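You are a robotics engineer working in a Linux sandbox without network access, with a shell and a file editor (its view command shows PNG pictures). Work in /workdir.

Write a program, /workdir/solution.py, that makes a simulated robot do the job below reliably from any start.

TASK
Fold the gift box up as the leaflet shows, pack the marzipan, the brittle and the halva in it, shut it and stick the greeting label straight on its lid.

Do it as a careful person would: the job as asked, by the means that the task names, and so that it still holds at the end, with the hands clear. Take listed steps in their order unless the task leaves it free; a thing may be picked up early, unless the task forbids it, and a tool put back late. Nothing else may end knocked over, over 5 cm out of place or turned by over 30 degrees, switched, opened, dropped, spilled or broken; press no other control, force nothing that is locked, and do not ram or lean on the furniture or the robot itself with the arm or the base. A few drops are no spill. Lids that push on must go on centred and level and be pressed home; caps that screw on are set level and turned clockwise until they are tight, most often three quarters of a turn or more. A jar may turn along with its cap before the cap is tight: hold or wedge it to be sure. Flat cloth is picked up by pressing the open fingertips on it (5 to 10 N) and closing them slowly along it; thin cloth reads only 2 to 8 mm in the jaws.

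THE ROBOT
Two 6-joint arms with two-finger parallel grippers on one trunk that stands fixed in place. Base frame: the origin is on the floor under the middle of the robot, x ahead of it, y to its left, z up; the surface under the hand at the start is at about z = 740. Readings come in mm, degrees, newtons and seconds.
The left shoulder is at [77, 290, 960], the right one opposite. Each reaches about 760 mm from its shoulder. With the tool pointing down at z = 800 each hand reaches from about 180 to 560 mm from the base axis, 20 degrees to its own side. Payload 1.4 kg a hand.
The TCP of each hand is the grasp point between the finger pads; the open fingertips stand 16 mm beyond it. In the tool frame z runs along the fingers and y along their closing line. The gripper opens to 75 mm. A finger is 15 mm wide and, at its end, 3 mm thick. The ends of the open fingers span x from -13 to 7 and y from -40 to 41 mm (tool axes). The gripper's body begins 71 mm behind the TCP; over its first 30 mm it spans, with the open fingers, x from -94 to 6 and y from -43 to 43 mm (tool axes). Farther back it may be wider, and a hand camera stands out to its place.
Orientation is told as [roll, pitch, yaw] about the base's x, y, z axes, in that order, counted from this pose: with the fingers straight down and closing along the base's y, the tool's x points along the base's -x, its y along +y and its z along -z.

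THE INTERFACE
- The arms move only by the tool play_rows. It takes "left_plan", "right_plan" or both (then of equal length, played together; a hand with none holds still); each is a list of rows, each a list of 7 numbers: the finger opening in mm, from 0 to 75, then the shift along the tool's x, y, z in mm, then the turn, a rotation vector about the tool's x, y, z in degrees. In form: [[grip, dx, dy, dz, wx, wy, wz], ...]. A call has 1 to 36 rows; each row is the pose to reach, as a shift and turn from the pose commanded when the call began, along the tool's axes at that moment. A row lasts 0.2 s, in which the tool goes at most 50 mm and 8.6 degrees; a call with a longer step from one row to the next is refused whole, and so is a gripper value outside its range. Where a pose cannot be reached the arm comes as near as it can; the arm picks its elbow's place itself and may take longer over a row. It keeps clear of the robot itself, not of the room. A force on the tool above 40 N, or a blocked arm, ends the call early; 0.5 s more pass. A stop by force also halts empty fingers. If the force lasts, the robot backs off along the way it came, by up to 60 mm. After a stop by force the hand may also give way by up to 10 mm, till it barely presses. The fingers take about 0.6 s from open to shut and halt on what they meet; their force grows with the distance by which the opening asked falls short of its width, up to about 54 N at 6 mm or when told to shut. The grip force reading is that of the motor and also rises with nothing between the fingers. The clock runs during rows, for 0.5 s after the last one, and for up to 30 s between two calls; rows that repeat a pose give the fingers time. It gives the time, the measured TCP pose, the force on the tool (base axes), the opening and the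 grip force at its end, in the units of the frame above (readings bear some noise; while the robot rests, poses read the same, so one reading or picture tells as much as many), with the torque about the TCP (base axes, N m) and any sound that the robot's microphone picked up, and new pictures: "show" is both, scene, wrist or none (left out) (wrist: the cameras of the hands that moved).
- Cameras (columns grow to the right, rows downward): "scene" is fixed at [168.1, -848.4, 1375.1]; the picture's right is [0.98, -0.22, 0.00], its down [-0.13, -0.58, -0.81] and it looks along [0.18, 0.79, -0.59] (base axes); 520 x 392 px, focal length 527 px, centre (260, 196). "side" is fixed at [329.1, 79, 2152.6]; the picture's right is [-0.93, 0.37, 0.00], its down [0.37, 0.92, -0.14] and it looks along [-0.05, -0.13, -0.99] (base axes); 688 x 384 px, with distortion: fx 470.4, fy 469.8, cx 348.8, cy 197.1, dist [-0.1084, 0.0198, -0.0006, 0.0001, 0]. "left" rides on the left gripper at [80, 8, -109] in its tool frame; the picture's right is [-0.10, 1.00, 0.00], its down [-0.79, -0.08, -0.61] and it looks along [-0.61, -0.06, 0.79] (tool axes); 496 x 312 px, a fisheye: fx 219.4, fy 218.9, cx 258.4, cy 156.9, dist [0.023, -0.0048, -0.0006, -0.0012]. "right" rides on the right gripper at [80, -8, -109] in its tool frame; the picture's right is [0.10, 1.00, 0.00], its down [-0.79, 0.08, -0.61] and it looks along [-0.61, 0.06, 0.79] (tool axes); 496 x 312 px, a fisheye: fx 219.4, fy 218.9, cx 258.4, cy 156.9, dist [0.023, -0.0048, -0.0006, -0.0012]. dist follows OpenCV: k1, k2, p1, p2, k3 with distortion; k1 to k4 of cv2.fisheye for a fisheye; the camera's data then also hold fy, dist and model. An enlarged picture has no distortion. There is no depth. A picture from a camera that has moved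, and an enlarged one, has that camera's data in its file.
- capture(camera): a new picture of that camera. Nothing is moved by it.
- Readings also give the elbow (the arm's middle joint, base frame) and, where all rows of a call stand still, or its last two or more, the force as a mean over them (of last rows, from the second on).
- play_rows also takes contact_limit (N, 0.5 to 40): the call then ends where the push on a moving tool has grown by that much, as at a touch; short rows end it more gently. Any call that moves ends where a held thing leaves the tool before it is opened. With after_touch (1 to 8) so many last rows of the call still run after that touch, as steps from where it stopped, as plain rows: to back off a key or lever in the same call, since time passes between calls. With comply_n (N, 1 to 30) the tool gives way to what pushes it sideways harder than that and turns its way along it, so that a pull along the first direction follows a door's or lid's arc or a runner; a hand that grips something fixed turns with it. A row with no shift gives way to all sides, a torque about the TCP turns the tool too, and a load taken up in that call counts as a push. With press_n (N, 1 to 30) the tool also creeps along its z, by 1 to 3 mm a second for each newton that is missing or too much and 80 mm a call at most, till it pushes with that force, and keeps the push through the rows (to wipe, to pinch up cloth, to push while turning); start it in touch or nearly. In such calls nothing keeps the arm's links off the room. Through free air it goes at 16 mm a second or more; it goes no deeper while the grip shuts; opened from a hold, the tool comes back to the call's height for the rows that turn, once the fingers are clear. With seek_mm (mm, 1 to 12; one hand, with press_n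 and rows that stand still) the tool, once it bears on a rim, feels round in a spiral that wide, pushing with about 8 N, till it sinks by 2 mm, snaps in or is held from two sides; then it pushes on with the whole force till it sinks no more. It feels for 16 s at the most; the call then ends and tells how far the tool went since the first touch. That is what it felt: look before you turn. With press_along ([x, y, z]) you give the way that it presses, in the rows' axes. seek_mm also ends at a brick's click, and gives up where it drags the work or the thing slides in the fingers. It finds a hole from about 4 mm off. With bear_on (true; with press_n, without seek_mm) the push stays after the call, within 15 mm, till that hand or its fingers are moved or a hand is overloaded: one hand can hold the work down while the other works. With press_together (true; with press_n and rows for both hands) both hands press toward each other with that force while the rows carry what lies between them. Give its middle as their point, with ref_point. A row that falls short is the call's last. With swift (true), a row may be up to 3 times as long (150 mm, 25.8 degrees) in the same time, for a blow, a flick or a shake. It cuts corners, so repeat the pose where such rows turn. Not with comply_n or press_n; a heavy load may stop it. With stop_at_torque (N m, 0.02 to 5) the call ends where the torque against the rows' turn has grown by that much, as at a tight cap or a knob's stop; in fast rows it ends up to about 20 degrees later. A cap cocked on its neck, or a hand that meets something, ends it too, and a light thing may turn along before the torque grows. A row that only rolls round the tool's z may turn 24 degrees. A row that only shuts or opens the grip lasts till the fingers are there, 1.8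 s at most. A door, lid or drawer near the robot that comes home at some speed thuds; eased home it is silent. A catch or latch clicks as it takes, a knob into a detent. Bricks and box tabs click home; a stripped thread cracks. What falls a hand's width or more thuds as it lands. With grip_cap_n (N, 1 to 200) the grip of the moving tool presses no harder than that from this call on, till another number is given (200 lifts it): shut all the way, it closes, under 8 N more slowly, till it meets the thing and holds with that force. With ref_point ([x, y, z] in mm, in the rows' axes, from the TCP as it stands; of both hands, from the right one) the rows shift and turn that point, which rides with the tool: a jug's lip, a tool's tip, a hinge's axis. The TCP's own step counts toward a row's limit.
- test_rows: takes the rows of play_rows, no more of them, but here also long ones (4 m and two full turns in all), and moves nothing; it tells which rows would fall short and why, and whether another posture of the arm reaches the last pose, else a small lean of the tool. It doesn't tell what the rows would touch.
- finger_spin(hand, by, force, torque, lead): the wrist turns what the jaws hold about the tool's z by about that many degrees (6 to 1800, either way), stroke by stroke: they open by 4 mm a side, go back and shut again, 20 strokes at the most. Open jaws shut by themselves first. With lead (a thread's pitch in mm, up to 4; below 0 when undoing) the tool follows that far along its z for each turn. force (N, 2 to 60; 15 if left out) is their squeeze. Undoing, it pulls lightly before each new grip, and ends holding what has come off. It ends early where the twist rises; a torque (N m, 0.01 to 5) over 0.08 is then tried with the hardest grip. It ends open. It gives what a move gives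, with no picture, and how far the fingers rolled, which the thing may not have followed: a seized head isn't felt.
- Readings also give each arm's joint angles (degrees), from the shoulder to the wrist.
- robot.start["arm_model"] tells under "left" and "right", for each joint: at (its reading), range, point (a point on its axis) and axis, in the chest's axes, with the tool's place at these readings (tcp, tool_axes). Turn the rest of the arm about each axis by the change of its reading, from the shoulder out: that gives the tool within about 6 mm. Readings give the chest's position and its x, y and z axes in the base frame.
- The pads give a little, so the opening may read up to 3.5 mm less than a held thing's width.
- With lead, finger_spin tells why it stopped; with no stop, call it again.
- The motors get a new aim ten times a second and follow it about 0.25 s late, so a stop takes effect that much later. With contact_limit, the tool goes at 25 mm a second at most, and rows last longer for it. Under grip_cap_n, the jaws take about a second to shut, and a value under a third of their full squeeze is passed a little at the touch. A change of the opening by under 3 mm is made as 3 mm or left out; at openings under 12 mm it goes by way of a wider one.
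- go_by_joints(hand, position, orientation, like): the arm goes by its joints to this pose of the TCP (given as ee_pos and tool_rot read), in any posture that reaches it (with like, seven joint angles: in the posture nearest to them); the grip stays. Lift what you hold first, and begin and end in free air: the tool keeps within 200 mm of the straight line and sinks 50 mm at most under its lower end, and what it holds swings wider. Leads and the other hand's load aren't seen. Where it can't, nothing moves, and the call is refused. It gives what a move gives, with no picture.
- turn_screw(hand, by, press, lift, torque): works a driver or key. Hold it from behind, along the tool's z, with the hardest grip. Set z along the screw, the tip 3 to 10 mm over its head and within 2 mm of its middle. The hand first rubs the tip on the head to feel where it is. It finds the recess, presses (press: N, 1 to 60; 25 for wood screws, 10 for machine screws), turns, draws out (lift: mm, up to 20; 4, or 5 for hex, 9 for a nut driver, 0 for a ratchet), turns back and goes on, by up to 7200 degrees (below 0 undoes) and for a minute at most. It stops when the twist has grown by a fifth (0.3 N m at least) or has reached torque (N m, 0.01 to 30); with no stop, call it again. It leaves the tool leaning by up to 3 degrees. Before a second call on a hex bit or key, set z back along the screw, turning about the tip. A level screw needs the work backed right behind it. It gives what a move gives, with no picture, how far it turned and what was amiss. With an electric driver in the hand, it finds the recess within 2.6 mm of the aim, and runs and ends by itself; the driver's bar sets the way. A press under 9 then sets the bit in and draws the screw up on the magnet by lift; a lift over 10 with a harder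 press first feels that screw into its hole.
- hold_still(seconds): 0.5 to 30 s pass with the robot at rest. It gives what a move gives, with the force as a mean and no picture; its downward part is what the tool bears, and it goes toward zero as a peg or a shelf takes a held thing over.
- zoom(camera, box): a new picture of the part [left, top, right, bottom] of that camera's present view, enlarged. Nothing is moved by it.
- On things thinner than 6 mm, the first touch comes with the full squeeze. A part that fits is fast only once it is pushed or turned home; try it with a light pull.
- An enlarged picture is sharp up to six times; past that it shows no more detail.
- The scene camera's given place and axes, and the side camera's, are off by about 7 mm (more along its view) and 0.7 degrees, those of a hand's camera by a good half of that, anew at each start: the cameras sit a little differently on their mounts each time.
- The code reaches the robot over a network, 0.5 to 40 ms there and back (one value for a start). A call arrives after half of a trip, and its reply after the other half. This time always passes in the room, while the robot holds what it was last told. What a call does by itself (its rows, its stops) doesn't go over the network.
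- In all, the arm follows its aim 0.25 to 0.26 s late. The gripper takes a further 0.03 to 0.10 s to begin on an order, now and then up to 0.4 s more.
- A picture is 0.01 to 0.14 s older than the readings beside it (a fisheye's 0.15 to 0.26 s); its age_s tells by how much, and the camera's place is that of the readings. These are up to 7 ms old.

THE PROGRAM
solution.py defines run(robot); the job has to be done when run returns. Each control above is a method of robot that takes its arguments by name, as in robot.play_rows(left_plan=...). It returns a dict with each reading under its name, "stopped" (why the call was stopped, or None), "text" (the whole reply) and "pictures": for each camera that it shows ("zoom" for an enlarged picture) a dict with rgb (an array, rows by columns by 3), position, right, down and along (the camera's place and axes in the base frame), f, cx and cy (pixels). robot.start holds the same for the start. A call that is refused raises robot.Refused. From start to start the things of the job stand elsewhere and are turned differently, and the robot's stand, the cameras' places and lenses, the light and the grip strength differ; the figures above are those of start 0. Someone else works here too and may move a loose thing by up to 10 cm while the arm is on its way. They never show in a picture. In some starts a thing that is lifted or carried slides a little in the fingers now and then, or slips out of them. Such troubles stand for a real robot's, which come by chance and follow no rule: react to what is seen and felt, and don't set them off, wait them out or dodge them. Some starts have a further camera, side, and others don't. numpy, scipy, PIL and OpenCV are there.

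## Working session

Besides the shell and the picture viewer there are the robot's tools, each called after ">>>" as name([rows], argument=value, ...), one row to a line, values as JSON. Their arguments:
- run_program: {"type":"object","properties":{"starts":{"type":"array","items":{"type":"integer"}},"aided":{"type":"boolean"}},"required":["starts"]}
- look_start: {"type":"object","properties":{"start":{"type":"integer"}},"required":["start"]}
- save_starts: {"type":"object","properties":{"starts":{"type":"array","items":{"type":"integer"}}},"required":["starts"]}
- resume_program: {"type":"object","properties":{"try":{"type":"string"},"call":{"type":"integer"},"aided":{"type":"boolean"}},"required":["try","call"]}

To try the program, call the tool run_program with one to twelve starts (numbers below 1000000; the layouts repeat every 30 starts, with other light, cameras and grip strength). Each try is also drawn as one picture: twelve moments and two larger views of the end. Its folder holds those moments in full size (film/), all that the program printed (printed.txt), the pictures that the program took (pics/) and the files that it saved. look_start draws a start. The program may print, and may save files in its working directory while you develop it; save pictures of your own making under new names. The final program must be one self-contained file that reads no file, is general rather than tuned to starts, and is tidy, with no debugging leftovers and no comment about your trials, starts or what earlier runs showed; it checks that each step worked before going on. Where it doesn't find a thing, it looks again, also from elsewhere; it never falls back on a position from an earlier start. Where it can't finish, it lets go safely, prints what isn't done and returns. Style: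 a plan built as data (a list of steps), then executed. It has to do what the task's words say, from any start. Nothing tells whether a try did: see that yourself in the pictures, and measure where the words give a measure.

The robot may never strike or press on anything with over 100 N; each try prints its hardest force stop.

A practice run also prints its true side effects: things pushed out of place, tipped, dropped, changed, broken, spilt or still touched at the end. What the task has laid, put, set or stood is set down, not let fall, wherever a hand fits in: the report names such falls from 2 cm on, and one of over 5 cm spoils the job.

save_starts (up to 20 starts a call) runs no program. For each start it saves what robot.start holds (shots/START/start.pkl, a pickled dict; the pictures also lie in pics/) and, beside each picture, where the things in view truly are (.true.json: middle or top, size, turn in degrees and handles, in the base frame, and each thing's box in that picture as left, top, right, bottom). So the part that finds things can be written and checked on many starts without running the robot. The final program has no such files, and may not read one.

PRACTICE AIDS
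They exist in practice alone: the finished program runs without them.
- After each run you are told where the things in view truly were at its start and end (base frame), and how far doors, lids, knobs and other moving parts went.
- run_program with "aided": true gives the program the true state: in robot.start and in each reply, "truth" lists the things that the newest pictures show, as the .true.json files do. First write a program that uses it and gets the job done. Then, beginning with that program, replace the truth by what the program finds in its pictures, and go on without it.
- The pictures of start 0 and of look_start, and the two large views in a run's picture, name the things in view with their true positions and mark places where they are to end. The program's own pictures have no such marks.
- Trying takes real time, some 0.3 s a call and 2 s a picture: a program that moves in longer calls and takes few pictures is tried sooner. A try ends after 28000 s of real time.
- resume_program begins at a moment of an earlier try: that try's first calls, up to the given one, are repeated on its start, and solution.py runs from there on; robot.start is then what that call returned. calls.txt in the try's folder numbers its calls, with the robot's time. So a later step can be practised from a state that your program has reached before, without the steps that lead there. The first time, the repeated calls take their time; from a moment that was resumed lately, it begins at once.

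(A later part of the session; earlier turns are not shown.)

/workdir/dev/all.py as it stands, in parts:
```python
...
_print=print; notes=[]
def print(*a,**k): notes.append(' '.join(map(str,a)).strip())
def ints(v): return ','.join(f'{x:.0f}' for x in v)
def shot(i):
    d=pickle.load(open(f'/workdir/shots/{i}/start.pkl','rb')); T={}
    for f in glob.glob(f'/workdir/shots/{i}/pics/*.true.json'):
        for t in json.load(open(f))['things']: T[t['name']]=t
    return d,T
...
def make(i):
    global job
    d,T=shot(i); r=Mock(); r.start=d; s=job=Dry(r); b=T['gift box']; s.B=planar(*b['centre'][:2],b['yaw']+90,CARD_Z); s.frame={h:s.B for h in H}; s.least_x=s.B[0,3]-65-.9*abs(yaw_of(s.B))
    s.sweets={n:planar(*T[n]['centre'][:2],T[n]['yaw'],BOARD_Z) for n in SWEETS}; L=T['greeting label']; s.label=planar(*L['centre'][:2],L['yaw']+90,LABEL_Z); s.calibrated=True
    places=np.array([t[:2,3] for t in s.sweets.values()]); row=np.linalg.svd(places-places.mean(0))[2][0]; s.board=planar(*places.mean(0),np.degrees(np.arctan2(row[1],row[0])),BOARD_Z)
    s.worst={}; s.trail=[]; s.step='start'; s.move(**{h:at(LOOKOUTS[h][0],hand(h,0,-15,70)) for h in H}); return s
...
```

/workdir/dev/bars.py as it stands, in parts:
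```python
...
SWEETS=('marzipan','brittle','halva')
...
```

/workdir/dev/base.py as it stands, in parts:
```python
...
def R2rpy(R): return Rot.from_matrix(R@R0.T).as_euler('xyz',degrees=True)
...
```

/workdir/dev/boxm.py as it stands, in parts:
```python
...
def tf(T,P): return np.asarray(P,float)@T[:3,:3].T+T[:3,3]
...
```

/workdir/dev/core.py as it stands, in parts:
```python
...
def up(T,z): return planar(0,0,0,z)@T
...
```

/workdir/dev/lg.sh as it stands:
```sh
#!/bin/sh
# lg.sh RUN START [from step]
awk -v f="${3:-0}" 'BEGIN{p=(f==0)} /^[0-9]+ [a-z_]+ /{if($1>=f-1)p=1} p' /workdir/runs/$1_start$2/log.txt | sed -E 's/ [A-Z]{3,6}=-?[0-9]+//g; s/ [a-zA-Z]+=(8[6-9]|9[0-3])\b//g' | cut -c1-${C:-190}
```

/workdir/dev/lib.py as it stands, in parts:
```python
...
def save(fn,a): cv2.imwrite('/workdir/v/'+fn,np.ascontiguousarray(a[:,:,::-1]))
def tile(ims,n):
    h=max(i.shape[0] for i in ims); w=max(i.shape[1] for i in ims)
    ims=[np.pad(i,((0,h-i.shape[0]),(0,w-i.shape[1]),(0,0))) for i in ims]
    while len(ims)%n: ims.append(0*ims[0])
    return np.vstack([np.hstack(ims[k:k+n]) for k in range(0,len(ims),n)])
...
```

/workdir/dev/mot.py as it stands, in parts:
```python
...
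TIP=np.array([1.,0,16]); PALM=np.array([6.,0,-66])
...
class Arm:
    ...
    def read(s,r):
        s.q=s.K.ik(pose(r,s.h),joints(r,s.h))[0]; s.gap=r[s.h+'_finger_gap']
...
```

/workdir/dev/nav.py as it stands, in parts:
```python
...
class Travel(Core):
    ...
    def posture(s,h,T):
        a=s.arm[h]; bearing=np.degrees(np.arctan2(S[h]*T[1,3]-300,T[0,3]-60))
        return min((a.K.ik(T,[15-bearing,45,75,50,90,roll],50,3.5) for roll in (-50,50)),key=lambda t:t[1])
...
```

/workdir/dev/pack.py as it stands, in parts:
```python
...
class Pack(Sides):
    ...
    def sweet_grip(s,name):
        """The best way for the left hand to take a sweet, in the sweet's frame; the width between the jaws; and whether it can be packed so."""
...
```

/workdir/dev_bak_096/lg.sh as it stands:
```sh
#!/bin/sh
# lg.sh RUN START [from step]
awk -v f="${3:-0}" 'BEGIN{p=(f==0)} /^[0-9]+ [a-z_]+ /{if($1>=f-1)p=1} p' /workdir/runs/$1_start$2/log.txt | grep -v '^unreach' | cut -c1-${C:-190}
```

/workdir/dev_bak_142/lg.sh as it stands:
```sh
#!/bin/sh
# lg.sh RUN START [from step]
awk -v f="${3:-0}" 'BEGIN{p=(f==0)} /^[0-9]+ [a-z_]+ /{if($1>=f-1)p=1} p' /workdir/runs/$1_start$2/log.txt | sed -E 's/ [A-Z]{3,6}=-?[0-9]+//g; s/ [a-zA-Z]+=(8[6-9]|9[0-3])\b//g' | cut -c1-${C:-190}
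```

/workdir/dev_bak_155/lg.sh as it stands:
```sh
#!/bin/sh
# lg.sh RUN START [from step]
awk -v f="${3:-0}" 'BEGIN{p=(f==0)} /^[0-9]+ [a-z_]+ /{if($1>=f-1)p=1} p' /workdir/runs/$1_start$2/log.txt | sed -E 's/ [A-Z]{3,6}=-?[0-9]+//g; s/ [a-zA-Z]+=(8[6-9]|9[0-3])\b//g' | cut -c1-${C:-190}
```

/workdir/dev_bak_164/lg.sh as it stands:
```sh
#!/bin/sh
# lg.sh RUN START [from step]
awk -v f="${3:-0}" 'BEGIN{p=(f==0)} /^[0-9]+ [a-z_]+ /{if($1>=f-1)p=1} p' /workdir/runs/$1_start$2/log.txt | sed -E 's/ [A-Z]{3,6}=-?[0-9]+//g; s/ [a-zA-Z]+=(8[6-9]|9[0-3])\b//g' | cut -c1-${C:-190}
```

```bash
cd /workdir && cat dev/dry.py dev/all.py | cut -c1-260; cat > /tmp/q.py <<'E'
exec(open('/workdir/dev/lib.py').read())
for i in range(30):
    d,T=shot(i); print(i,*[f"{n[:3]}:{T[n]['centre'][0]:.0f},{T[n]['centre'][1]:.0f},{T[n]['yaw']:.0f}" for n in ('marzipan','brittle','halva','greeting label') if n in T])
E
python3 /tmp/q.py
```

```text
"""dry run of solution.py (a resumed build) on an ideal robot; leaves a trail in runs/dry"""
import os,sys,collections
os.makedirs('/workdir/runs/dry',exist_ok=True); os.chdir('/workdir/runs/dry'); exec(open('/workdir/solution.py').read())
class Mock:
    class Refused(Exception): pass
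    start={}
    def __getattr__(s,n): return lambda **k: collections.defaultdict(float,stopped=None)
def take(s,r):
    s.r=r; return r
_play=Bot.play
def play(s,ways,**k):
    r=_play(s,ways,**k)
    for h in ways: a=s.arm[h]; a.q=a.qc-a.load-a.dead*a.lag()*.7; a.gap=max(a.grip,3)
    return r
Bot.take=take; Bot.play=play
Dev.spot=lambda *a:0; fit_block=lambda v,n,T,*a:(T,1,1); Dev.look=Dev.view=Dev.peek=Dev.expect=Dev.wait=lambda *a,**k:None
Dev.in_reach=lambda *a:True; Dev.spot_label=lambda *a:0; LOUD=1; TRACE=None; exec(os.environ.get('X','')); run(Mock())
"""dry run of all layouts on an ideal robot: python3 dev/all.py LASTSTEP [layouts]; prints reach and body-guard margins by step"""
import os,sys,collections,glob,json,pickle
os.chdir('/workdir/dev')
exec(''.join(open(f+'.py').read() for f in 'base boxm vis kin mot trk bars core nav place fold side pack lid label steps'.split()))
_print=print; notes=[]
def print(*a,**k): notes.append(' '.join(map(str,a)).strip())
def ints(v): return ','.join(f'{x:.0f}' for x in v)
def shot(i):
    d=pickle.load(open(f'/workdir/shots/{i}/start.pkl','rb')); T={}
    for f in glob.glob(f'/workdir/shots/{i}/pics/*.true.json'):
        for t in json.load(open(f))['things']: T[t['name']]=t
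    return d,T
class Mock:
    class Refused(Exception): pass
    def __getattr__(s,n): return lambda **k: collections.defaultdict(float,stopped=None)
Bot.take=lambda s,r:r; Bot.press=lambda s,*a:s.heard.append('click'); _play=Bot.play; _shun=shun_body; _rows=Arm.rows
def play(s,ways,**k):
    for h,v in ways.items():
        a=s.arm[h]; q=a.q
        for T,g,F in v:
            q,e=a.K.ik(T,q,spare=3.5); m=job.worst.setdefault((job.step,h[0]),[99,0,99,99,99]); m[0]=min(m[0],body_room(T)); m[1]=max(m[1],e); m[2]=min(m[2],150-q[2])
            if job.step[:4] not in('take','pick','star'):
                P=np.vstack([tf(T,CLOUD),np.linspace(*a.K.chain(q)[1][2:4],6)-[0,0,35]])
                for j,boxes in ((3,[(job.label@planar(40,0,0),120,118),(job.label,85,60)]),(4,[(up(t,SIZE[n][2]),*SIZE[n][:2]) for n,t in job.sweets.items() if n not in job.packed])):
                    for t,l,w in boxes: Q=tf(inv(t),P); m[j]=min(m[j],np.linalg.norm(np.maximum(np.c_[np.abs(Q[:,:2])-[l/2,w/2],Q[:,2]],0),axis=1).min())
            job.trail.append((job.step,h,job.B,T,g,dict(job.ang),job.frame[h],0,[(b.goal,b.grip) for o,b in s.arm.items() if o!=h][0]))
        a.q=a.qc=q; a.goal=a.cmd=T; a.grip=g; a.gap=max(g,9)
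CLOUD=np.vstack([hand_cloud(75),hand_cloud(0)]); Bot.play=play; Arm.pose=lambda s:s.goal if hasattr(s,'goal') else s.K.fk(s.q)
fit_block=lambda v,n,T,*a:(T,1,1)
class Dry(Job):
    def look(s,*h,scan={},**k):
        pass
        for n in scan:
            if s.step=='flatten_front_ears': s.ang['front']=46
            if n[:3] in('ear','win') and s.ang[n]>70: s.ang[n]=85
    def view(s,*a): pass
    def expect(s,*a): pass
    def wait(s,*a): pass
    def spot(s,*a): return 0
    def spot_label(s): return 0
    def in_reach(s,*a): return True
    def lies(s,*a): pass
    def label_truth(s): return ''
    def shut(s,*a): pass
def make(i):
    global job
    d,T=shot(i); r=Mock(); r.start=d; s=job=Dry(r); b=T['gift box']; s.B=planar(*b['centre'][:2],b['yaw']+90,CARD_Z); s.frame={h:s.B for h in H}; s.least_x=s.B[0,3]-65-.9*abs(yaw_of(s.B))
    s.sweets={n:planar(*T[n]['centre'][:2],T[n]['yaw'],BOARD_Z) for n in SWEETS}; L=T['greeting label']; s.label=planar(*L['centre'][:2],L['yaw']+90,LABEL_Z); s.calibrated=True
    places=np.array([t[:2,3] for t in s.sweets.values()]); row=np.linalg.svd(places-places.mean(0))[2][0]; s.board=planar(*places.mean(0),np.degrees(np.arctan2(row[1],row[0])),BOARD_Z)
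    s.worst={}; s.trail=[]; s.step='start'; s.move(**{h:at(LOOKOUTS[h][0],hand(h,0,-15,70)) for h in H}); return s
def one(i):
    s=make(i); notes.clear(); out=[]; start=ints([*s.B[:2,3],yaw_of(s.B)])
    try:
        for stage in build_plan()[2:]:
            for name,*args in stage.steps:
                s.step=name+''.join(str(a)[0] for a in args); getattr(s,name)(*args)
                if name==sys.argv[1]: raise StopIteration
    except StopIteration: pass
    os.makedirs(f'/workdir/runs/dry{i}_',exist_ok=True); pickle.dump(s.trail,open(f'/workdir/runs/dry{i}_/trail.pkl','wb'))
    return f'{i} {start} '+' '.join(n.replace('drag to ','D').replace('to ','>') for n in notes if n[:2] in('dr','to','ti') and n[:4]!='tilt')+' | '+' '.join(f'{st}:{h}'+f'b{m[0]:.0f}'*int(m[0]<float(os.environ.get('BL',8)))+f'e{m[1]:.0f}'*int(m[1]>float(os.en
if __name__=='__main__':
    import multiprocessing as mp
    for l in mp.Pool(2).imap(one,eval(sys.argv[2]) if len(sys.argv)>2 else range(30)): _print(l)
0 mar:240,225,-91 bri:322,230,-87 hal:404,234,-83 gre:409,-408,-119
1 mar:504,319,-117 bri:580,286,-113 hal:655,254,-109 gre:468,-422,-89
2 mar:409,416,-167 bri:433,337,-163 hal:457,259,-159 gre:330,-393,-87
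3 mar:410,258,89 bri:328,255,93 hal:246,251,97 gre:377,-392,-105
4 mar:347,191,-75 bri:425,217,-71 hal:503,244,-67 gre:511,-388,-97
5 mar:218,426,-143 bri:271,364,-139 hal:324,302,-135 gre:380,-342,-79
6 mar:520,433,88 bri:438,430,92 hal:356,426,96 gre:412,-290,-85
7 mar:570,432,165 bri:555,351,169 hal:539,271,173 gre:469,-362,-106
8 mar:607,224,82 bri:525,230,86 hal:443,235,90 gre:393,-468,-68
9 mar:382,201,37 bri:328,263,41 hal:275,325,45 gre:431,-374,-119
10 mar:251,321,-135 bri:313,267,-131 hal:374,212,-127 gre:416,-462,-74
11 mar:462,385,94 bri:381,374,98 hal:300,362,102 gre:389,-301,-114
12 mar:439,326,-134 bri:501,274,-130 hal:564,221,-126 gre:551,-481,-109
13 mar:285,157,-51 bri:345,213,-47 hal:405,269,-43 gre:399,-476,-98
14 mar:546,367,127 bri:484,313,131 hal:423,259,135 gre:376,-433,-75
15 mar:399,208,31 bri:352,276,35 hal:305,343,39 gre:422,-417,-112
16 mar:457,222,-10 bri:465,304,-6 hal:473,385,-2 gre:468,-413,-117
17 mar:505,296,37 bri:451,358,41 hal:397,420,45 gre:489,-292,-121
18 mar:502,339,96 bri:421,325,100 hal:340,312,104 gre:434,-405,-100
19 mar:436,293,13 bri:412,371,17 hal:388,450,21 gre:415,-344,-117
20 mar:515,185,81 bri:433,192,85 hal:351,199,89 gre:432,-492,-72
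21 mar:442,343,-70 bri:517,377,-66 hal:592,410,-62 gre:570,-330,-71
22 mar:557,341,153 bri:525,266,157 hal:493,191,161 gre:448,-483,-95
23 mar:431,278,-125 bri:502,236,-121 hal:572,194,-117 gre:526,-475,-83
24 mar:378,258,26 bri:337,328,30 hal:296,399,34 gre:483,-408,-76
25 mar:530,301,-23 bri:557,379,-19 hal:584,456,-15 gre:479,-349,-63
26 mar:234,349,-92 bri:316,351,-88 hal:398,353,-84 gre:424,-353,-89
27 mar:519,235,38 bri:464,296,42 hal:409,357,46 gre:472,-388,-75
28 mar:450,361,-63 bri:520,404,-59 hal:590,446,-55 gre:449,-299,-61
29 mar:554,326,-114 bri:632,298,-110 hal:709,271,-106 gre:573,-425,-109
```

```bash
cd /workdir && cat > /tmp/q.py <<'E'
import sys; sys.argv=['x','end']
src=open('/workdir/dev/all.py').read().split("if __name__")[0]; exec(src)
for i in range(30):
    s=make(i); out=[]
    for n in SWEETS:
        G,w,fit=s.sweet_grip(n); T=s.sweets[n]@G; q,e=s.posture('left',T); q2,e2=s.posture('left',up(T,60))
        if q[2]<55 or not fit or e>1: out.append(f"{n[:3]} {ints(s.sweets[n][:2,3])} G{ints(R2rpy(G[:3,:3]))} el={q[2]:.0f}/{q2[2]:.0f} e={e:.1f} fit={fit}")
    if out: _print(i,*out,sep=' | ')
E
OMP_NUM_THREADS=1 python3 /tmp/q.py
```

```text
1 | hal 655,254 G-14,-21,-175 el=33/23 e=0.0 fit=True
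5 | mar 218,426 G0,14,180 el=127/123 e=0.0 fit=False | bri 271,364 G0,2,180 el=136/131 e=0.0 fit=False
8 | mar 607,224 G-8,-32,4 el=28/23 e=0.0 fit=True
9 | hal 275,325 G0,2,0 el=138/133 e=0.0 fit=False
10 | mar 251,321 G0,2,180 el=144/139 e=0.0 fit=False
21 | hal 592,410 G0,-22,0 el=30/23 e=0.0 fit=True
23 | hal 572,194 G0,-22,180 el=49/41 e=0.0 fit=True
24 | hal 296,399 G0,-10,0 el=139/134 e=0.0 fit=False
28 | hal 590,446 G0,-22,0 el=24/23 e=0.0 fit=True
29 | bri 632,298 G-8,-22,-177 el=37/23 e=0.0 fit=True | hal 709,271 G0,-42,90 el=49/45 e=0.0 fit=False
```

```bash
cd /workdir && C=170 dev/lg.sh 164 3 17 | grep -v "^   hold" | awk '/^2[0-9] /{skip=1} /^3[1-9] /{skip=0} !skip' | head -90
```

```text
16 lift_side right @ 199 390,-75,22,0 back=69 earBL=83 front=85 outerR=46 topR=21
17 hold_back_wall left @ 204 388,-73,24,0 topR=20
   gap 8.4
18 roll_side right @ 208 387,-71,24,0 innerR=112 topR=68
   press 8 -1,-3,12 -4,5,-1 8.7
   press 13 -7,-5,12 -4,5,-6 8.0
   press 18 2,-2,9 -4,5,-6 7.8
   press 23 4,-1,12 -5,5,-7 8.7
   press 28 -2,-4,15 -6,5,-8 8.3
   press 33 -3,-4,21 -7,5,-9 8.1
   press 8 -3,-4,9 -5,5,-8 28.1
   press 13 4,-2,3 -7,5,-8 23.8
   press 18 -1,-4,5 -8,5,-8 23.3
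   press 23 -4,-5,12 -9,5,-9 24.1
   press 28 -4,-5,15 -9,5,-10 23.9
   press 33 -4,-5,21 -11,5,-11 23.7
   press 8 -4,-2,16 -2,5,1 9.0
   press 13 -4,-4,15 -2,6,-3 9.9
   press 18 -5,-3,10 -2,5,-3 9.4
   press 23 -3,-2,12 -2,5,-4 9.5
   press 28 -0,-2,15 -3,6,-7 10.1
   press 33 -0,-2,16 -5,6,-11 10.1
roll the right side over the ears: the tabs did not click
  look#37 lr 1007 0.75 d-4,-10,-3 innerR=102(65)
31 park right @ 324 373,-15,7,0 innerL=98 topL=81 topR=80
   spot marzipan 1.00 2,-3,1
   spot marzipan 0.84 -30,-8,-0
   spot marzipan 1.00 0,1,-1
   spot marzipan 0.93 1,-1,1
   gap 31.6 0,-32,180 True
32 pick marzipan @ 336 373,-15,7,0 innerL=98 topL=81 topR=80
   in hand 0.83 0,0,1 0,-1,0
   lies 3,57,10,-180,0 58
33 pack marzipan @ 348 373,-15,7,0 innerL=98 topL=81
34 park right @ 349 373,-15,7,0 innerL=98 topL=81
   spot brittle 0.31 -1,-5,3
   found brittle=0.34
   found brittle=0.34
   found brittle=0.42
   found brittle=0.42
   found brittle=0.42
   spot brittle 0.28 -8,1,1
   found brittle=0.34
   found brittle=0.34
   found brittle=0.41
   found brittle=0.41
   found brittle=0.41
   spot brittle 0.38 3,-32,4
   found brittle=0.36
   found brittle=0.36
   found brittle=0.39
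   found brittle=0.39
   found brittle=0.39
pack the brittle: the brittle is not to be found
36 recover @ 393 373,-15,7,0 innerL=98 innerR=99 topL=81 topR=80
37 park right @ 394 373,-15,7,0 innerL=98 topL=81 topR=80
   spot brittle 0.39 4,-37,-0
   found brittle=0.36
   found brittle=0.36
   found brittle=0.41
   found brittle=0.41
   found brittle=0.41
   spot brittle 0.28 -6,-0,2
   found brittle=0.34
   found brittle=0.34
   found brittle=0.34
   found brittle=0.36
   found brittle=0.36
pack the brittle: the brittle is not to be found
39 recover @ 425 373,-15,7,0 innerL=98 innerR=99 topL=81 topR=80
40 park right @ 426 373,-15,7,0 innerL=98 topL=81 topR=80
   spot brittle 0.31 -5,0,1
   found brittle=0.34
   found brittle=0.34
   found brittle=0.39
   found brittle=0.39
   found brittle=0.39
pack the brittle: the brittle is not to be found
```

```bash
cd /workdir && cat dev/fold.py
```

```text
EAR_REACH=472; EAR_SPAN=56.8
class Fold(Placing):
    def pads(s,way,**k):
        """Moves both outer finger pads alike beside the back ears; way: (y, z, squeeze, press). Returns where the pads are in the box frame."""
        pad={h:[1,S[h]*OPEN/2,15] for h in H}
        s.follow({h:[(at([88,S[h]*y,z+s.floor[h]],hand(h,14),pad[h]),OPEN,[0,-S[h]*f,-fz]) for y,z,f,fz in way] for h in H},**k)
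        return {h:tf(inv(s.frame[h])@s.arm[h].pose(),pad[h]) for h in H}
    def prise_back_ears(s):
        """Lifts the back ears off the table by squeezing their edges between the hands' pads."""
        edge=YEAR+EAR_SPAN; s.floor={h:0 for h in H}
        s.aim(OPEN,**{h:[at([88,S[h]*(edge+12),z],hand(h,14),[1,S[h]*OPEN/2,15]) for z in (90,28)] for h in H})
        p=s.pads([(edge+12,12,0,0),(edge+12,-1.5,0,0),(edge+12,-1.5,0,4)],hold=1); s.floor={h:p[h][2]+1.5 for h in H}
        if min(s.ang['earBL'],s.ang['earBR'])>10: return s.pads([(edge+12,20,0,0)],hold=2)
        s.pads([(edge-2,-1.5,0,4),(edge-2,-1.5,9,4)],mm=5,hold=1)
        arc=[(YEAR+EAR_SPAN*sincos(a)[1]-2,EAR_SPAN*sincos(a)[0]-3,9*(1-a/70),0) for a in (6,12,20,30,40)]
        s.pads([(edge-2,-1.5,9,0)]+arc,mm=5,hold=10); s.pads([(arc[-1][0]+4,arc[-1][1]-6,0,0),(edge+12,20,0,0)],mm=12,hold=2)
        s.ang.update(earBL=16,earBR=16); s.look(*H,scan=dict(earBL=(0,40),earBR=(0,40)))
    def ear_grip(s,h,wall,ear=58,slant=38,out=32,along=38,side=0,end='back'):
        """The tool's pose (box frame) with an ear between the pads, the fingers slanted in the ear's plane."""
        u,w=np.array([0,S[h],0.]),np.array([1,0,0.]); sign=1 if end=='back' else -1; si,co=sincos(sign*slant); name='ear'+end[0].upper()+LR[h]
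        return frames({end:wall,name:ear})[name]@at([sign*(XW+along),S[h]*(YEAR+out),side],axes(-(co*u+si*w),si*u-co*w),[1,0,15])
    def flat_place(s):
        """The nearest place for the flat blank where both hands reach its back ears and have room there; None if it lies there."""
        now=np.array([*s.B[:2,3],yaw_of(s.B)]); shifts=np.array([(x,y,a) for x in range(-120,41,10) for y in range(-120,121,10) for a in range(-30,31,5)])
        places=now+shifts; far=places[:,0]+300*sincos(places[:,2])[1]+65*np.abs(sincos(places[:,2])[0]); still=np.flatnonzero(~shifts.any(1))[0]
        cost=np.linalg.norm(shifts*[1,1,3],axis=1)*.3+4*np.maximum(0,np.where(shifts.any(1),16,3)-s.clearance(places,ROOM['flat']))
        cost+=5*np.maximum(0,far-max(far[still],545))+5*np.maximum(0,s.least_x-20-places[:,0])
        for h in H:
            ear=places[:,:2]+np.c_[np.cross([0,0,1],np.c_[sincos(places[:,2])[::-1]+(0*far,)])[:,:2]]*S[h]*140+np.c_[sincos(places[:,2])[::-1]]*90
            cost+=5*np.maximum(0,np.linalg.norm(ear-[60,S[h]*300],axis=1)-EAR_REACH-14*~shifts.any(1))
        best=np.argmin(cost)
        return None if best==still else planar(*places[best],CARD_Z)
    def drag_grip(s,h,place):
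        """The easiest way (box frame) for a hand's fingertips to bear on the blank, both where it lies and at this place."""
        options=[(abs(pitch)+abs(x-10)*.1+abs(yaw-60)*.05,at([x,S[h]*100,HALF_T],Rz(-yaw_of(s.B@interp(np.eye(4),inv(s.B)@place,.5)))@hand(h,12,pitch,yaw)))
                 for x in (-35,10,50) for pitch in (0,-15) for yaw in (0,30,60,90)]
        return min(options,key=lambda o:o[0]+s.strain(h,s.B@o[1],s.B@up(o[1],70),place@o[1]))[1]
    def drag_blank(s):
        """Draws the flat blank, under the fingertips of both hands, to where its back wall can be raised."""
        for _ in range(3):
            s.survey(); place=s.flat_place()
            if place is None: return
            print('   drag to',ints([*place[:2,3],yaw_of(place)]))
            pad={h:s.drag_grip(h,place) for h in H}; way=inv(s.B)@place; s.aim(**{h:[up(pad[h],70),up(pad[h],25)] for h in H})
            def pull(h):
                d=(s.frame[h]@way@pad[h]-s.frame[h]@pad[h])[:3,3]; return d/max(10,np.linalg.norm(d))*4-[0,0,5]
            s.move(mm=8,hold=2,**{h:[(s.frame[h]@pad[h],0),(s.frame[h]@pad[h],0,[0,0,-5])] for h in H})
            s.move(mm=200,deg=90,hold=2,**{h:[(s.frame[h]@interp(np.eye(4),way,t)@pad[h],0,pull(h)) for t in np.linspace(0,1,24)] for h in H})
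            s.shift_box(place); s.follow({h:[(pad[h],0),(up(pad[h],50),0)] for h in H})
    def haul(s,grip,walls,place):
        """Takes both hands through their grips at these wall angles while they slide the box to a place. The box is then taken to lie where they really got."""
        way=inv(s.B)@place; shares=np.linspace(0,1,len(walls))
        s.follow({h:[(interp(np.eye(4),way,t)@up(grip(h,a),-1.5),0) for a,t in zip(walls,shares)] for h in H},hold=2)
        meant,got=(np.array([tf(T,TIP)[:2] for T in poses]) for poses in ([a.goal for a in s.arm.values()],[a.pose() for a in s.arm.values()]))
        turn=np.degrees(np.angle(complex(*(got[0]-got[1]))/complex(*(meant[0]-meant[1]))))
        s.shift_box(planar(*got.mean(0),turn)@planar(*-meant.mean(0),0)@place); s.follow({h:[(up(grip(h,walls[-1]),-1.5),0)] for h in H},hold=2)
    def raise_back(s):
        """Takes the back wall by both ears, stands it up and carries the blank to the working place by it."""
        place=s.best_place('walls',390,415,lambda B:min(s.clamp_strain(h,B) for h in H)); place=s.B if place is None else place; print('   to',ints([*place[:2,3],yaw_of(place)]))
        s.pads([(YEAR+63,4,0,0)]+[(YEAR+EAR_SPAN*sincos(a)[1],EAR_SPAN*sincos(a)[0]-15,0,0) for a in (22,30,40,50,58)],mm=8,hold=1)
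        def first(h,wall,out=32): return s.ear_grip(h,wall,58,0,out,28)
        s.follow({h:[(first(h,0,38),14),(first(h,0),14),(first(h,0),0)] for h in H},hold=2); s.gripping('an ear',*H)
        s.haul(first,(8,16,24,32,40,48),interp(s.B,place,.8))
        for h in H:
            s.follow({h:[(first(h,48),16)]+[(s.ear_grip(h,48),gap) for gap in (16,16,0)]},hold=2); s.gripping('an ear',h)
        s.haul(s.ear_grip,np.linspace(48,86,6),place)
        if apart(s.B,place)@[1,2]>12: s.haul(s.ear_grip,(86,86,86),place@interp(np.eye(4),inv(s.B)@place,.7))
        s.ang.update(back=86,earBL=58,earBR=58)
    def clamp(s,h,wall,out=33,along=40,side=0):
        """The tool's pose (box frame) that holds a back ear flat in the plane of its wall."""
        return s.ear_grip(h,wall,0,62,out,along,side)@planar(0,0,180)
    def clamp_strain(s,h,B): return s.strain(h,B@s.clamp(h,86,62,55,18),B@s.clamp(h,86),B@s.clamp(h,143))
    def crease_back(s):
        """One hand clamps its ear flat, the other pushes the other ear flat; then the first folds the wall far over, so that it stays upright."""
        def aside(h,y=180,z=110): return at([0,S[h]*y,z],hand(h,28,-10,-10))
        def release(h):
            s.holding={OTHER[h]}; s.ang['earB'+LR[h]]=34
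            s.follow({h:[(s.ear_grip(h,86),26),(s.ear_grip(h,86),26),(s.ear_grip(h,86,out=70,along=70),26),(aside(h),OPEN)]},mm=20,deg=7,hold=3)
            s.look(h,scan={'back':(60,100),'earB'+LR[h]:(15,60)},moved=(15,15,5))
        h=min(H,key=lambda h:s.clamp_strain(h,s.B)); o=OTHER[h]; flat=partial(s.clamp,h); print('to',h)
        release(h); wall=s.ang['back']; s.ang['earB'+LR[h]]=2
        s.follow({h:[(flat(wall,75,85,18),OPEN),(flat(wall,62,55,18),OPEN),(flat(wall,33,34,16),OPEN)]},mm=14,deg=7,hold=1)
        s.follow({h:[(flat(wall,33,34,16*t),max(10,OPEN*t)) for t in (.7,.4,.1,0)]+[(flat(wall),10),(flat(wall),0)]},mm=8,hold=3); s.gripping('the ear',h)
        release(o); ear='earB'+LR[o]; way=s.stroke(o,ear,[(s.ang[ear]+22,8,-36,90),(-4,8,-36,90)],(XW+28,S[o]*(YEAR+40)),1)
        s.follow({o:[(up(way[0][0],70),0)]},mm=25,deg=7); s.follow({o:[way[0][:2]]+way}); s.wait(5)
        s.follow({o:[way[0][:2],(up(way[0][0],70),0),(inv(s.B)@s.home_pose(o,(-20,250,160)),0)]},mm=25,deg=7)
        s.follow({h:[(flat(a),0) for a in (95,105,115,125,135,143)]},hold=1); s.wait(8)
        s.follow({h:[(flat(a),0) for a in (130,115,100,87)]+[(flat(87),60),(flat(87,side=12),60),(flat(87,70,80,12),60),(aside(h,z=140),OPEN)]},mm=15,deg=7)
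        s.holding=set(); s.ang.update(back=80,earBL=8,earBR=8); s.survey(back=(0,100),earBL=(0,60),earBR=(0,60),lid=(0,40))
    def pin_pose(s,h): return at((28,S[h]*45,HALF_T),Rz(S[h]*24)@hand(h,41,0,90))
    def pin_base(s,h):
        """Pins the base where the front wall can be folded far over it."""
        T=s.pin_pose(h); s.hold(h,tf(T,TIP),T[:3,:3],15,20)
    def prise_front_ear(s,h):
        """Bends a front ear up a little by its edge, then gets a finger's pad well under that edge and swings the ear up."""
        def pad(out,z,f=0,fz=0,lean=14): return at([-90,S[h]*(YEAR+out),z],hand(h,lean,10),[1,S[h]*20,15]),40,[0,-S[h]*f,-fz]
        def edge(a,below,f=0,lean=14): return pad(EAR_SPAN*sincos(a)[1]-2-below*lean/80,floor+EAR_SPAN*sincos(a)[0]-below,f,0,lean)
        beside=EAR_SPAN+12; start=s.ang['earF'+LR[h]]; s.aim(40,**{h:[pad(beside,110)[0],pad(beside,30)[0]]})
        s.follow({h:[pad(beside,12),pad(beside,-1.5),pad(beside,-1.5,0,4)]},hold=1); floor=max(-3,tf(inv(s.frame[h])@s.arm[h].pose(),[1,S[h]*20,15])[2])
        s.expect(floor<8,'the finger does not get down beside the ear')
        if start<12:
            way=[pad(EAR_SPAN-2,floor,f,fz) for f,fz in ((0,4),(7,4),(7,4),(7,0))]+[edge(a,1,7*(1-a/70)) for a in (6,12,20,30,40)]
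            s.follow({h:way+way[-1:]*10+[pad(50,floor+28),pad(beside,floor+20),pad(beside,floor+3)]},mm=6); start=16
        s.follow({h:[pad(EAR_SPAN+6,floor+3)]+[edge(a,max(14,EAR_SPAN*sincos(start)[0]-3),1.5,np.interp(a,(20,58),(14,30))) for a in np.linspace(start+6,58,5)]},mm=8,hold=1)
    def lift_front(s):
        """Prises a front ear up and raises the front wall by it, while the other hand pins the card."""
        def grip(h,slant,wall=0,out=33): return s.ear_grip(h,wall,58,slant,out,40,end='front')
        def cost(h,slant): return s.strain(h,s.B@grip(h,slant),s.B@grip(h,slant,45+.7*slant))-slant-3*s.ang['earF'+LR[h]]
        if s.ang['front']>14: return
        h,slant=min(product(H,(10,5,0,-5,-10)),key=lambda choice:cost(*choice)); o=OTHER[h]; ear='earF'+LR[h]; top=47+.7*slant; print('to',h,slant)
        s.hold(o,(-88,S[o]*45,HALF_T),hand(o,26,0,90),15,30); s.prise_front_ear(h)
        s.follow({h:[(grip(h,slant,0,out),gap) for out,gap in ((38,26),(33,18),(33,18),(33,0))]},hold=2); s.gripping('the ear',h)
        s.ang[ear]=58; s.holding.add(h); s.pin_base(o); s.holding={o}
        s.follow({h:[(grip(h,slant,a),0,2*frames({'front':a})['front'][:3,2]*a/top) for a in np.linspace(0,top,8)]},hold=1); s.wait(6); T=grip(h,slant,25)
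        s.follow({h:[(grip(h,slant,36),0),(T,0),(T,30),(T,30),(back_off(T,45),30),(up(back_off(T,60),40),30)]},mm=15,deg=7)
        s.ang.update({'front':24,ear:32}); s.survey(front=(0,45),**{ear:(0,50)}); s.expect(s.ang['front']>14,'the front wall did not rise')
    def flatten_front_ears(s):
        """Presses a bent front ear flat again; else it would catch on the table when its wall is folded over."""
        for h in sorted(H,key=lambda h:h in s.holding):
            ear='earF'+LR[h]
            if s.ang[ear]<17: continue
            if s.holding!={OTHER[h]}: s.let_go(h); s.pin_base(OTHER[h])
            way=s.stroke(h,ear,[(s.ang[ear]+18,4,8,0),(-10,10,8,0)],(-XW-20,S[h]*(YEAR+42)),1); first=way[0][0]
            s.aim(**{h:[up(first,80),up(first,25)]}); s.follow({h:way}); s.wait(6)
            s.follow({h:[(first,0),(up(first,70),0)]},mm=20); s.ang[ear]=10; s.survey(front=(10,70),**{ear:(-15,40)})
    def push_front(s,top):
        """Gets a fingertip under the front wall and pushes the wall over to this angle, bearing upward so that the edge cannot jam."""
        def cost(h): return s.strain(h,s.B@at((-130,S[h]*26,5),hand(h,14,-20,90)))+s.strain(OTHER[h],s.B@s.pin_pose(OTHER[h]))+25*(h in s.holding)
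        h=min(H,key=cost); o=OTHER[h]; start=s.ang['front']; print('to',h)
        if s.holding!={o}: s.let_go(h); s.home(h); s.pin_base(o)
        keys=np.array([[np.interp(a,FRONT_KEYS[0],row) for row in FRONT_KEYS] for a in (start,*[a for a in FRONT_KEYS[0] if start+8<a<top-3],top)])
        way=s.stroke(h,'front',keys[:,:4],[(-XW-r,S[h]*(44 if top>100 else 27)) for r in keys[:,4]]); way=[(up(T,max(0,5-tf(T,TIP)[2])),0,force*(1+1.5/(np.linalg.norm(force)+.1))) for T,_,force in way]
        ready=planar(-14,0,0)@way[0][0]; s.aim(**{h:[up(ready,90),up(ready,30)]})
        s.follow({h:[(ready,0)]*2+way},mm=8,hold=2)
        if top>100: s.insist(h,*way[-1])
        s.wait(10 if top>100 else 2)
        back=[w[:2] for w in way[::-2] if tf(w[0],TIP)[0]>-85]; leave=[((-106,45,50),20),((-115,55,75),20),((-100,90,120),20)]
        s.follow({h:back+[(at(np.multiply(p,[1,S[h],1]),hand(h,lean,-16,85)),0) for p,lean in leave]},mm=18)
    def raise_front(s):
        """Pushes the front wall upright once, which leaves it high enough for its ears to be flattened."""
        if s.ang['front']>38 or max(s.ang['earFL'],s.ang['earFR'])<17: return
        s.push_front(100); s.ang.update(front=48); s.survey(front=(0,100)); s.expect(s.ang['front']>35,'the front wall slipped off the finger')
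    def crease_front(s):
        """Pushes the front wall far over, so that it stays upright."""
        for top in (153,159):
            s.push_front(top); s.ang.update(front=85,earFL=-8,earFR=-8); s.survey(front=(0,100),earFL=(-33,45),earFR=(-33,45))
            if s.ang['front']>84: break
        s.let_go(*s.holding); s.survey(earFL=(-33,45),earFR=(-33,45))
    def crease_ear(s,h,wall):
        """Swings an ear far in, stroking it downward so that its wall stays upright. A finger of the other hand keeps the wall from tipping inward."""
        ear='ear'+wall+LR[h]; sign=1 if wall=='B' else -1; keys=EAR_KEYS[wall]; spots=[(sign*(XW+z),S[h]*(YEAR+r)) for z,r in ((28,31),(30,35),(23,38),(10,41))]
        if h in s.holding: s.let_go(h); s.home(h)
        s.hold(OTHER[h],(sign*5,-S[h]*45,HALF_T),hand(OTHER[h],25,0,90),14,OPEN)
        way=s.stroke(h,ear,[(min(s.ang[ear],8)-15,*keys[0][1:])]+keys[1:],spots); first=way[0][0]
        if wall=='B':
            s.aim(**{h:[at((10,S[h]*190,z),hand(h,45,-15)) for z in (120,75)]}); way=[(at((82,S[h]*172,54),hand(h,45,-4)),0)]+way
        else: s.aim(**{h:[back_off(first,90),back_off(first,45)]})
        s.follow({h:way}); s.wait(6)
        leave=s.stroke(h,ear,[keys[3],keys[2],(62,*keys[2][1:])],[spots[3],spots[3],spots[2]])
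        s.follow({h:[w[:2] for w in leave]+[(back_off(leave[-1][0],80),0)]},mm=18)
        s.ang[ear]=80; s.survey(**{ear:(0,100)})
EAR_KEYS=dict(F=[(0,14,-18,90),(45,22,-18,70),(95,40,-10,35),(147,48,-6,20)],B=[(0,45,0,0),(45,48,-6,0),(95,48,-24,0),(149,42,-44,0)])
# The front wall's angle, the pushing hand's lean, pitch and yaw, and its fingertip's distance from the hinge.
FRONT_KEYS=np.transpose([(15,14,-20,90,52),(45,14,-26,90,53),(78,16,-26,90,54),(100,30,-20,76,48),(118,38,-15,50,46),(146,40,-15,22,46),(160,40,-15,22,46)])
```

```bash
cd /workdir && cat > /tmp/q.py <<'E'
exec(open('/workdir/dev/lib.py').read())
V=pickle.load(open('/workdir/runs/164_start3/views.pkl','rb'))
ims=[]; last=None
for i,(step,cam,p,C,hands,things) in enumerate(V):
    t=things.get('brittle'); m=things.get('marzipan')
    if t:
        k=(tuple(np.round(t['centre'])),round(t['yaw']),round(t['tilt']),tuple(np.round(m['centre'])),round(m['yaw']))
        if k!=last: print(i,step,cam,*[ints for ints in np.round(t['centre'])],round(t['yaw']),round(t['tilt']),'| mar',np.round(m['centre']),round(m['yaw']),np.round(tf(hands['left'][0],TIP)),np.round(R2rpy(hands['left'][0][:3,:3])))
        last=k
    if step[:2] in ('32','35') and cam=='left' and len(ims)<6: ims.append(p['rgb'])
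save('a.png',tile(ims[:6],3))
E
python3 /tmp/q.py; C=170 dev/lg.sh 164 3 0 | grep -v "^   hold\|press" | sed -n '1,60p'
```

```text
0 0find_blank scene 328.0 255.0 756.0 93 0 | mar [410. 258. 757.] 89 [309. 117. 939.] [-1.  1. -0.]
86 32pick left 328.0 255.0 756.0 93 0 | mar [381. 250. 757.] 92 [421. 247. 787.] [ -1. -32. -93.]
89 33pack left 342.0 255.0 769.0 108 90 | mar [339.  39. 853.] -173 [343.  29. 851.] [ 15. -30.  -3.]
91 33pack left 342.0 255.0 769.0 108 90 | mar [369.  42. 752.] -173 [345.  12. 859.] [ 16. -30.  -3.]
0 find_blank @ 4 235,-115,-3,0  
1 calibrate @ 23 235,-115,-3,0  
   found marzipan=0.97 brittle=0.97 halva=0.88 label=0.94
    marz 12,-13,-2    brit 12,-11,-3    halv 11,-8,-3    gree -11,-9,-3
2 find_things @ 26 235,-115,-3,0  
   drag to 224,-98,5
3 drag_blank @ 38 228,-93,7,0  
4 prise_back_ears @ 47 229,-93,8,0  earBL=18 earBR=17
   to 400,-80,0
5 raise_back @ 57 406,-72,4,0 earBL=55 earBR=60
to left
6 crease_back @ 73 406,-70,1,0 earBL=14 earBR=6
to left 10
7 lift_front @ 94 408,-69,1,0 back=77 earBR=6 front=27
to left
8 raise_front @ 101 414,-66,-2,0 back=75 earBR=6 front=50
9 flatten_front_ears @ 108 414,-66,-2,0 back=75 earBR=6 front=41
to left
   insist 8 8,-2,8 -2,2,12
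   insist 11 13,-1,3 -6,3,13
  look#17 l 301 0.80 d6,-4,-2(143) earFR=33(-30)
10 crease_front @ 122 414,-66,-2,0 earBL=10 earBR=6 earFL=-28 earFR=-30
11 crease_ear right F @ 134 415,-66,-2,0  back=74 earBL=10 earFL=-28 front=83
12 crease_ear right B @ 146 415,-66,-2,0 back=71 earBL=10 earFL=-28 front=85
13 crease_ear left F @ 160 416,-66,-2,0 back=71 earBR=85 front=82
14 crease_ear left B @ 172 416,-66,-2,0 back=69 earBR=85 front=83
   to 392,-80,20
15 slide_box right @ 185 390,-74,22,0 earBL=83 earBR=85
16 lift_side right @ 199 390,-75,22,0 back=69 earBL=83 front=85 outerR=46 topR=21
17 hold_back_wall left @ 204 388,-73,24,0 topR=20
   gap 8.4
18 roll_side right @ 208 387,-71,24,0 innerR=112 topR=68
roll the right side over the ears: the tabs did not click
  look#37 lr 1007 0.75 d-4,-10,-3 innerR=102(65)
20 recover @ 245 400,-68,30,0 earBL=83 earFL=85 innerR=65 outerR=51 topR=50
  look#38 l 601 0.87 d-3,-14,-2 innerR=105(65)
21 hold_back_wall left @ 249 399,-70,31,0 earFL=85
   gap 8.4
22 roll_side right @ 253 396,-67,29,0 earFL=85 innerR=111 topR=69
   HEARD 268 click, click
23 lock_side right @ 274 404,-67,32,0 earBL=84 earFL=85 innerR=99 topR=80
   to 372,-100,0
24 slide_box left @ 286 371,-100,2,0 earFL=85 innerR=99 topR=80
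25 hold_side_wall right @ 290 371,-99,2,0 innerR=100 topR=81
26 lift_side left @ 299 370,-102,2,0 innerL=6 innerR=100 topL=18 topR=81
27 hold_side_wall right @ 299 370,-102,2,0 innerL=6 innerR=100 topL=18 topR=81
   gap 8.6
28 roll_side left @ 303 370,-105,2,0 innerL=109 innerR=100 topL=71 topR=81
   HEARD 305 click, click
29 lock_side left @ 311 370,-103,2,0 innerR=99 topL=81 topR=80
   to 372,-20,5
30 slide_box lid @ 323 373,-15,7,0 innerR=99 topL=81 topR=80
31 park right @ 324 373,-15,7,0 innerL=98 topL=81 topR=80
   spot marzipan 1.00 2,-3,1
   spot marzipan 0.84 -30,-8,-0
   spot marzipan 1.00 0,1,-1
   spot marzipan 0.93 1,-1,1
   gap 31.6 0,-32,180 True
32 pick marzipan @ 336 373,-15,7,0 innerL=98 topL=81 topR=80
   in hand 0.83 0,0,1 0,-1,0
```

View /workdir/v/a.png

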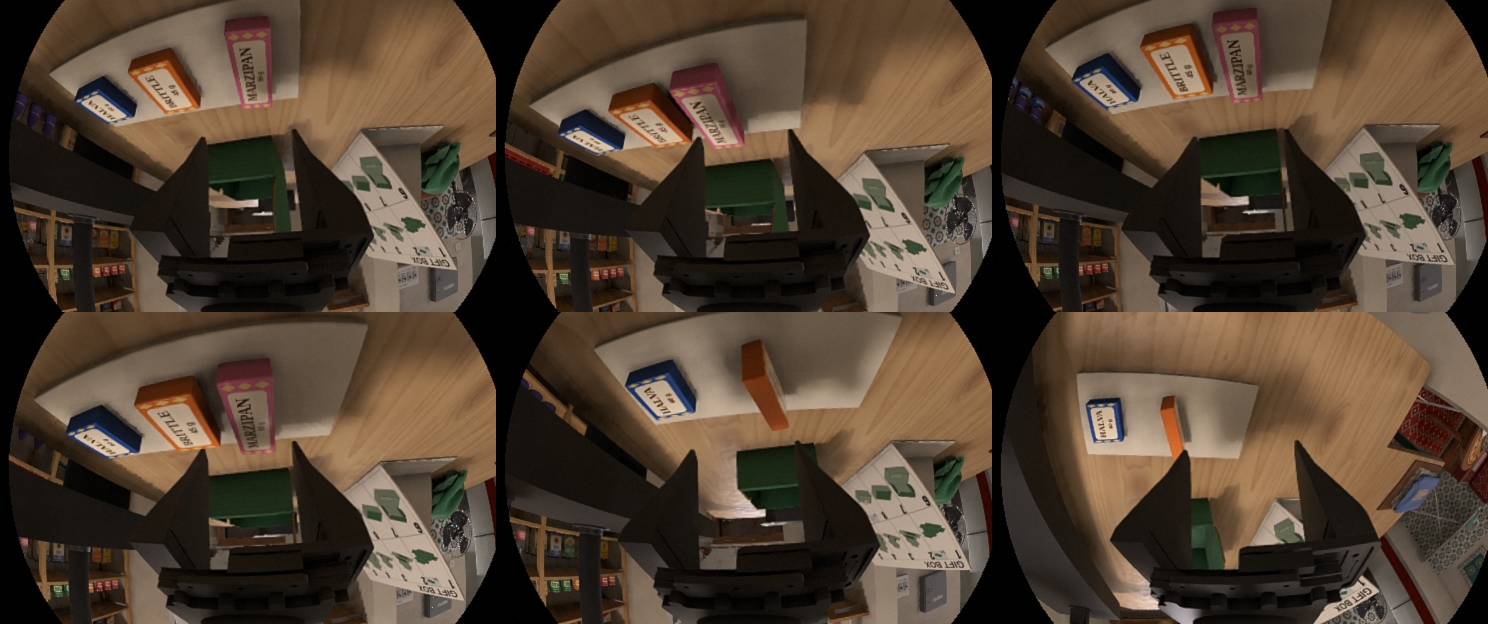

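```bash
cd /workdir && C=200 dev/lg.sh 164 4 0 | grep -v "^   hold\|press\|spot\|in hand\|lies\|park\|^to " | sed -n '5,100p' | cut -c1-170
```

```text
   found marzipan=0.80 brittle=0.98 halva=0.83 label=1.00
    marz -5,-4,-0    brit -6,1,1    halv -5,1,1    gree -5,4,1
2 find_things @ 30 397,-82,-30,0  
   drag to 292,-141,-5
3 drag_blank @ 42 300,-134,-11,0  
4 prise_back_ears @ 51 300,-134,-10,0  earBL=14 earBR=17
   to 410,-100,-5
5 raise_back @ 59 421,-107,-5,0 earBL=57 earBR=58
6 crease_back @ 75 424,-110,-6,0 earBL=14 earBR=6
   HITCH stopped in row 16 (right hand): the arm was blocked; the commanded pose is now the measure 353,-222,800 F0,0,2 F5,-0,1
fold the front wall up: stopped in row 16 (right hand): the arm was blocked; the commanded pose is now the measured one
unreachable right [ 382.9 -275.6  888.1] [27.  39.2 -9.6] [-10.5  46.2  76.1  84.5  61.5   5.5] 3.717482056744251
8 recover @ 103 435,-114,1,0 earBL=14 earFR=30
9 lift_front @ 103 435,-114,1,0 earBL=14 earFR=30
10 raise_front @ 116 439,-112,-1,0 back=75 earBR=6 earFR=30 front=51
11 flatten_front_ears @ 129 440,-111,-1,0  back=75 earBL=14 front=44
   insist 8 3,2,3 -8,-1,10
  look#19 r 244 0.83 d-8,-1,1 earFL=33(-17)
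12 crease_front @ 142 440,-111,-1,0 earBL=14 earBR=6 earFL=-17 earFR=-8
13 crease_ear right F @ 154 440,-111,0,0  back=75 earBL=14 earFL=-17 front=84
14 crease_ear right B @ 166 440,-112,0,0 back=71 earBL=14 earFL=-17 front=84
15 crease_ear left F @ 180 440,-112,-1,0 back=71 front=84
16 crease_ear left B @ 192 441,-111,-1,0 back=69 front=84
   to 382,-140,-15
17 slide_box right @ 205 388,-146,-15,0
18 lift_side right @ 219 389,-147,-15,0 back=70 front=85 innerR=6 topR=18
19 hold_back_wall left @ 224 388,-145,-13,0 innerR=6 topR=18
   gap 8.4
20 roll_side right @ 228 388,-143,-14,0 innerR=112 topR=68
roll the right side over the ears: the tabs did not click
  look#39 lr 1000 0.77 d-1,1,1 innerR=96(66)
22 recover @ 265 383,-143,-10,0 earBL=82 innerR=66 outerR=51 topR=48
23 hold_back_wall left @ 269 384,-144,-8,0
   gap 8.4
24 roll_side right @ 273 380,-145,-10,0 innerR=112 topR=68
   HITCH stopped in row 4 (right hand): the held thing left the tool; the commanded pose is now the 373,-238,769 F0,-0,0 F-2,-1,3
roll the right side over the ears: the tabs did not click
26 recover @ 311 392,-145,-3,0 earBL=80 earFL=83 innerR=101 topR=78
27 hold_back_wall left @ 315 405,-151,6,0 earBL=82 earFL=83 topR=78
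   gap 8.8
28 roll_side right @ 319 402,-145,3,0 earBL=85 earFL=83 innerR=103 topR=78
   HEARD 328 click, click
29 lock_side right @ 333 403,-147,3,0 earBL=83 earFL=83 innerR=100 topR=79
   to 412,-140,10
30 slide_box left @ 345 413,-144,10,0 earBL=83 earFL=83 innerR=100 topR=79
31 hold_side_wall right @ 349 413,-146,10,0 innerR=101 topR=80
32 lift_side left @ 358 411,-149,11,0 innerL=12 innerR=101 topL=11 topR=80
33 hold_side_wall right @ 358 411,-149,11,0 innerL=12 innerR=101 topL=11 topR=80
   gap 8.6
34 roll_side left @ 362 411,-150,11,0 innerL=110 innerR=101 topL=70 topR=80
   HEARD 367 click, click
35 lock_side left @ 373 410,-147,10,0 innerL=97 innerR=100 topL=82 topR=79
   to 382,-40,5
36 slide_box lid @ 385 387,-43,5,0 innerL=97 innerR=100 topL=82 topR=79
   gap 31.7 0,-32,180 True
38 pick marzipan @ 394 387,-43,5,0 innerL=97 topL=82 topR=79
39 pack marzipan @ 405 387,-43,5,0 innerL=97 topL=82
   gap 41.6 0,-32,180 True
41 pick brittle @ 415 387,-43,5,0 innerL=97 topL=82 topR=79
42 pack brittle @ 427 387,-43,5,0 innerR=100 topR=79
   gap 45.8 0,-22,180 True
44 pick halva @ 437 387,-43,5,0 innerR=100 topL=82 topR=79
45 pack halva @ 449 387,-43,5,0 innerL=97 topL=82 topR=79
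46 hold_tuck left @ 454 386,-42,5,0 innerR=100 topL=82 topR=79
47 crease_wing right @ 460 383,-43,5,0 innerR=100 topL=82 topR=79
48 hold_tuck right @ 466 382,-42,5,0 innerL=97 topL=82 topR=79
49 crease_wing left @ 472 377,-42,4,0 innerL=97 topL=82 topR=79
50 pin_box left @ 475 377,-42,4,0 innerL=97 topL=82
51 fold_tuck right @ 480 380,-42,6,0 innerL=97 topL=82 tuck=62
   HITCH stopped in row 10 (right hand): the held thing left the tool; the commanded pose is now th 347,-74,844 F-1,2,4 F-0,-0,1
   HITCH stopped in row 6 (right hand): the held thing left the tool; the commanded pose is now the 316,59,820 341,-75,822 F-1,2,3 F-1,-1,1
52 shut_lid right @ 495 380,-43,6,0 innerL=97 innerR=101 topL=82 topR=79
   label 0.97 1.00 -5,-2,6
   label 0.98 0.92 1,0,-1
53 take_label @ 506 380,-43,6,0 innerL=97 topL=82 topR=79
   tilt 28
   0.19 0.65 [ 4.9 -1.  17.1] [-3.7 22.7 -5.2] 100,-360,74,-19,1
stick the label on the lid: the label is not in the jaws
```

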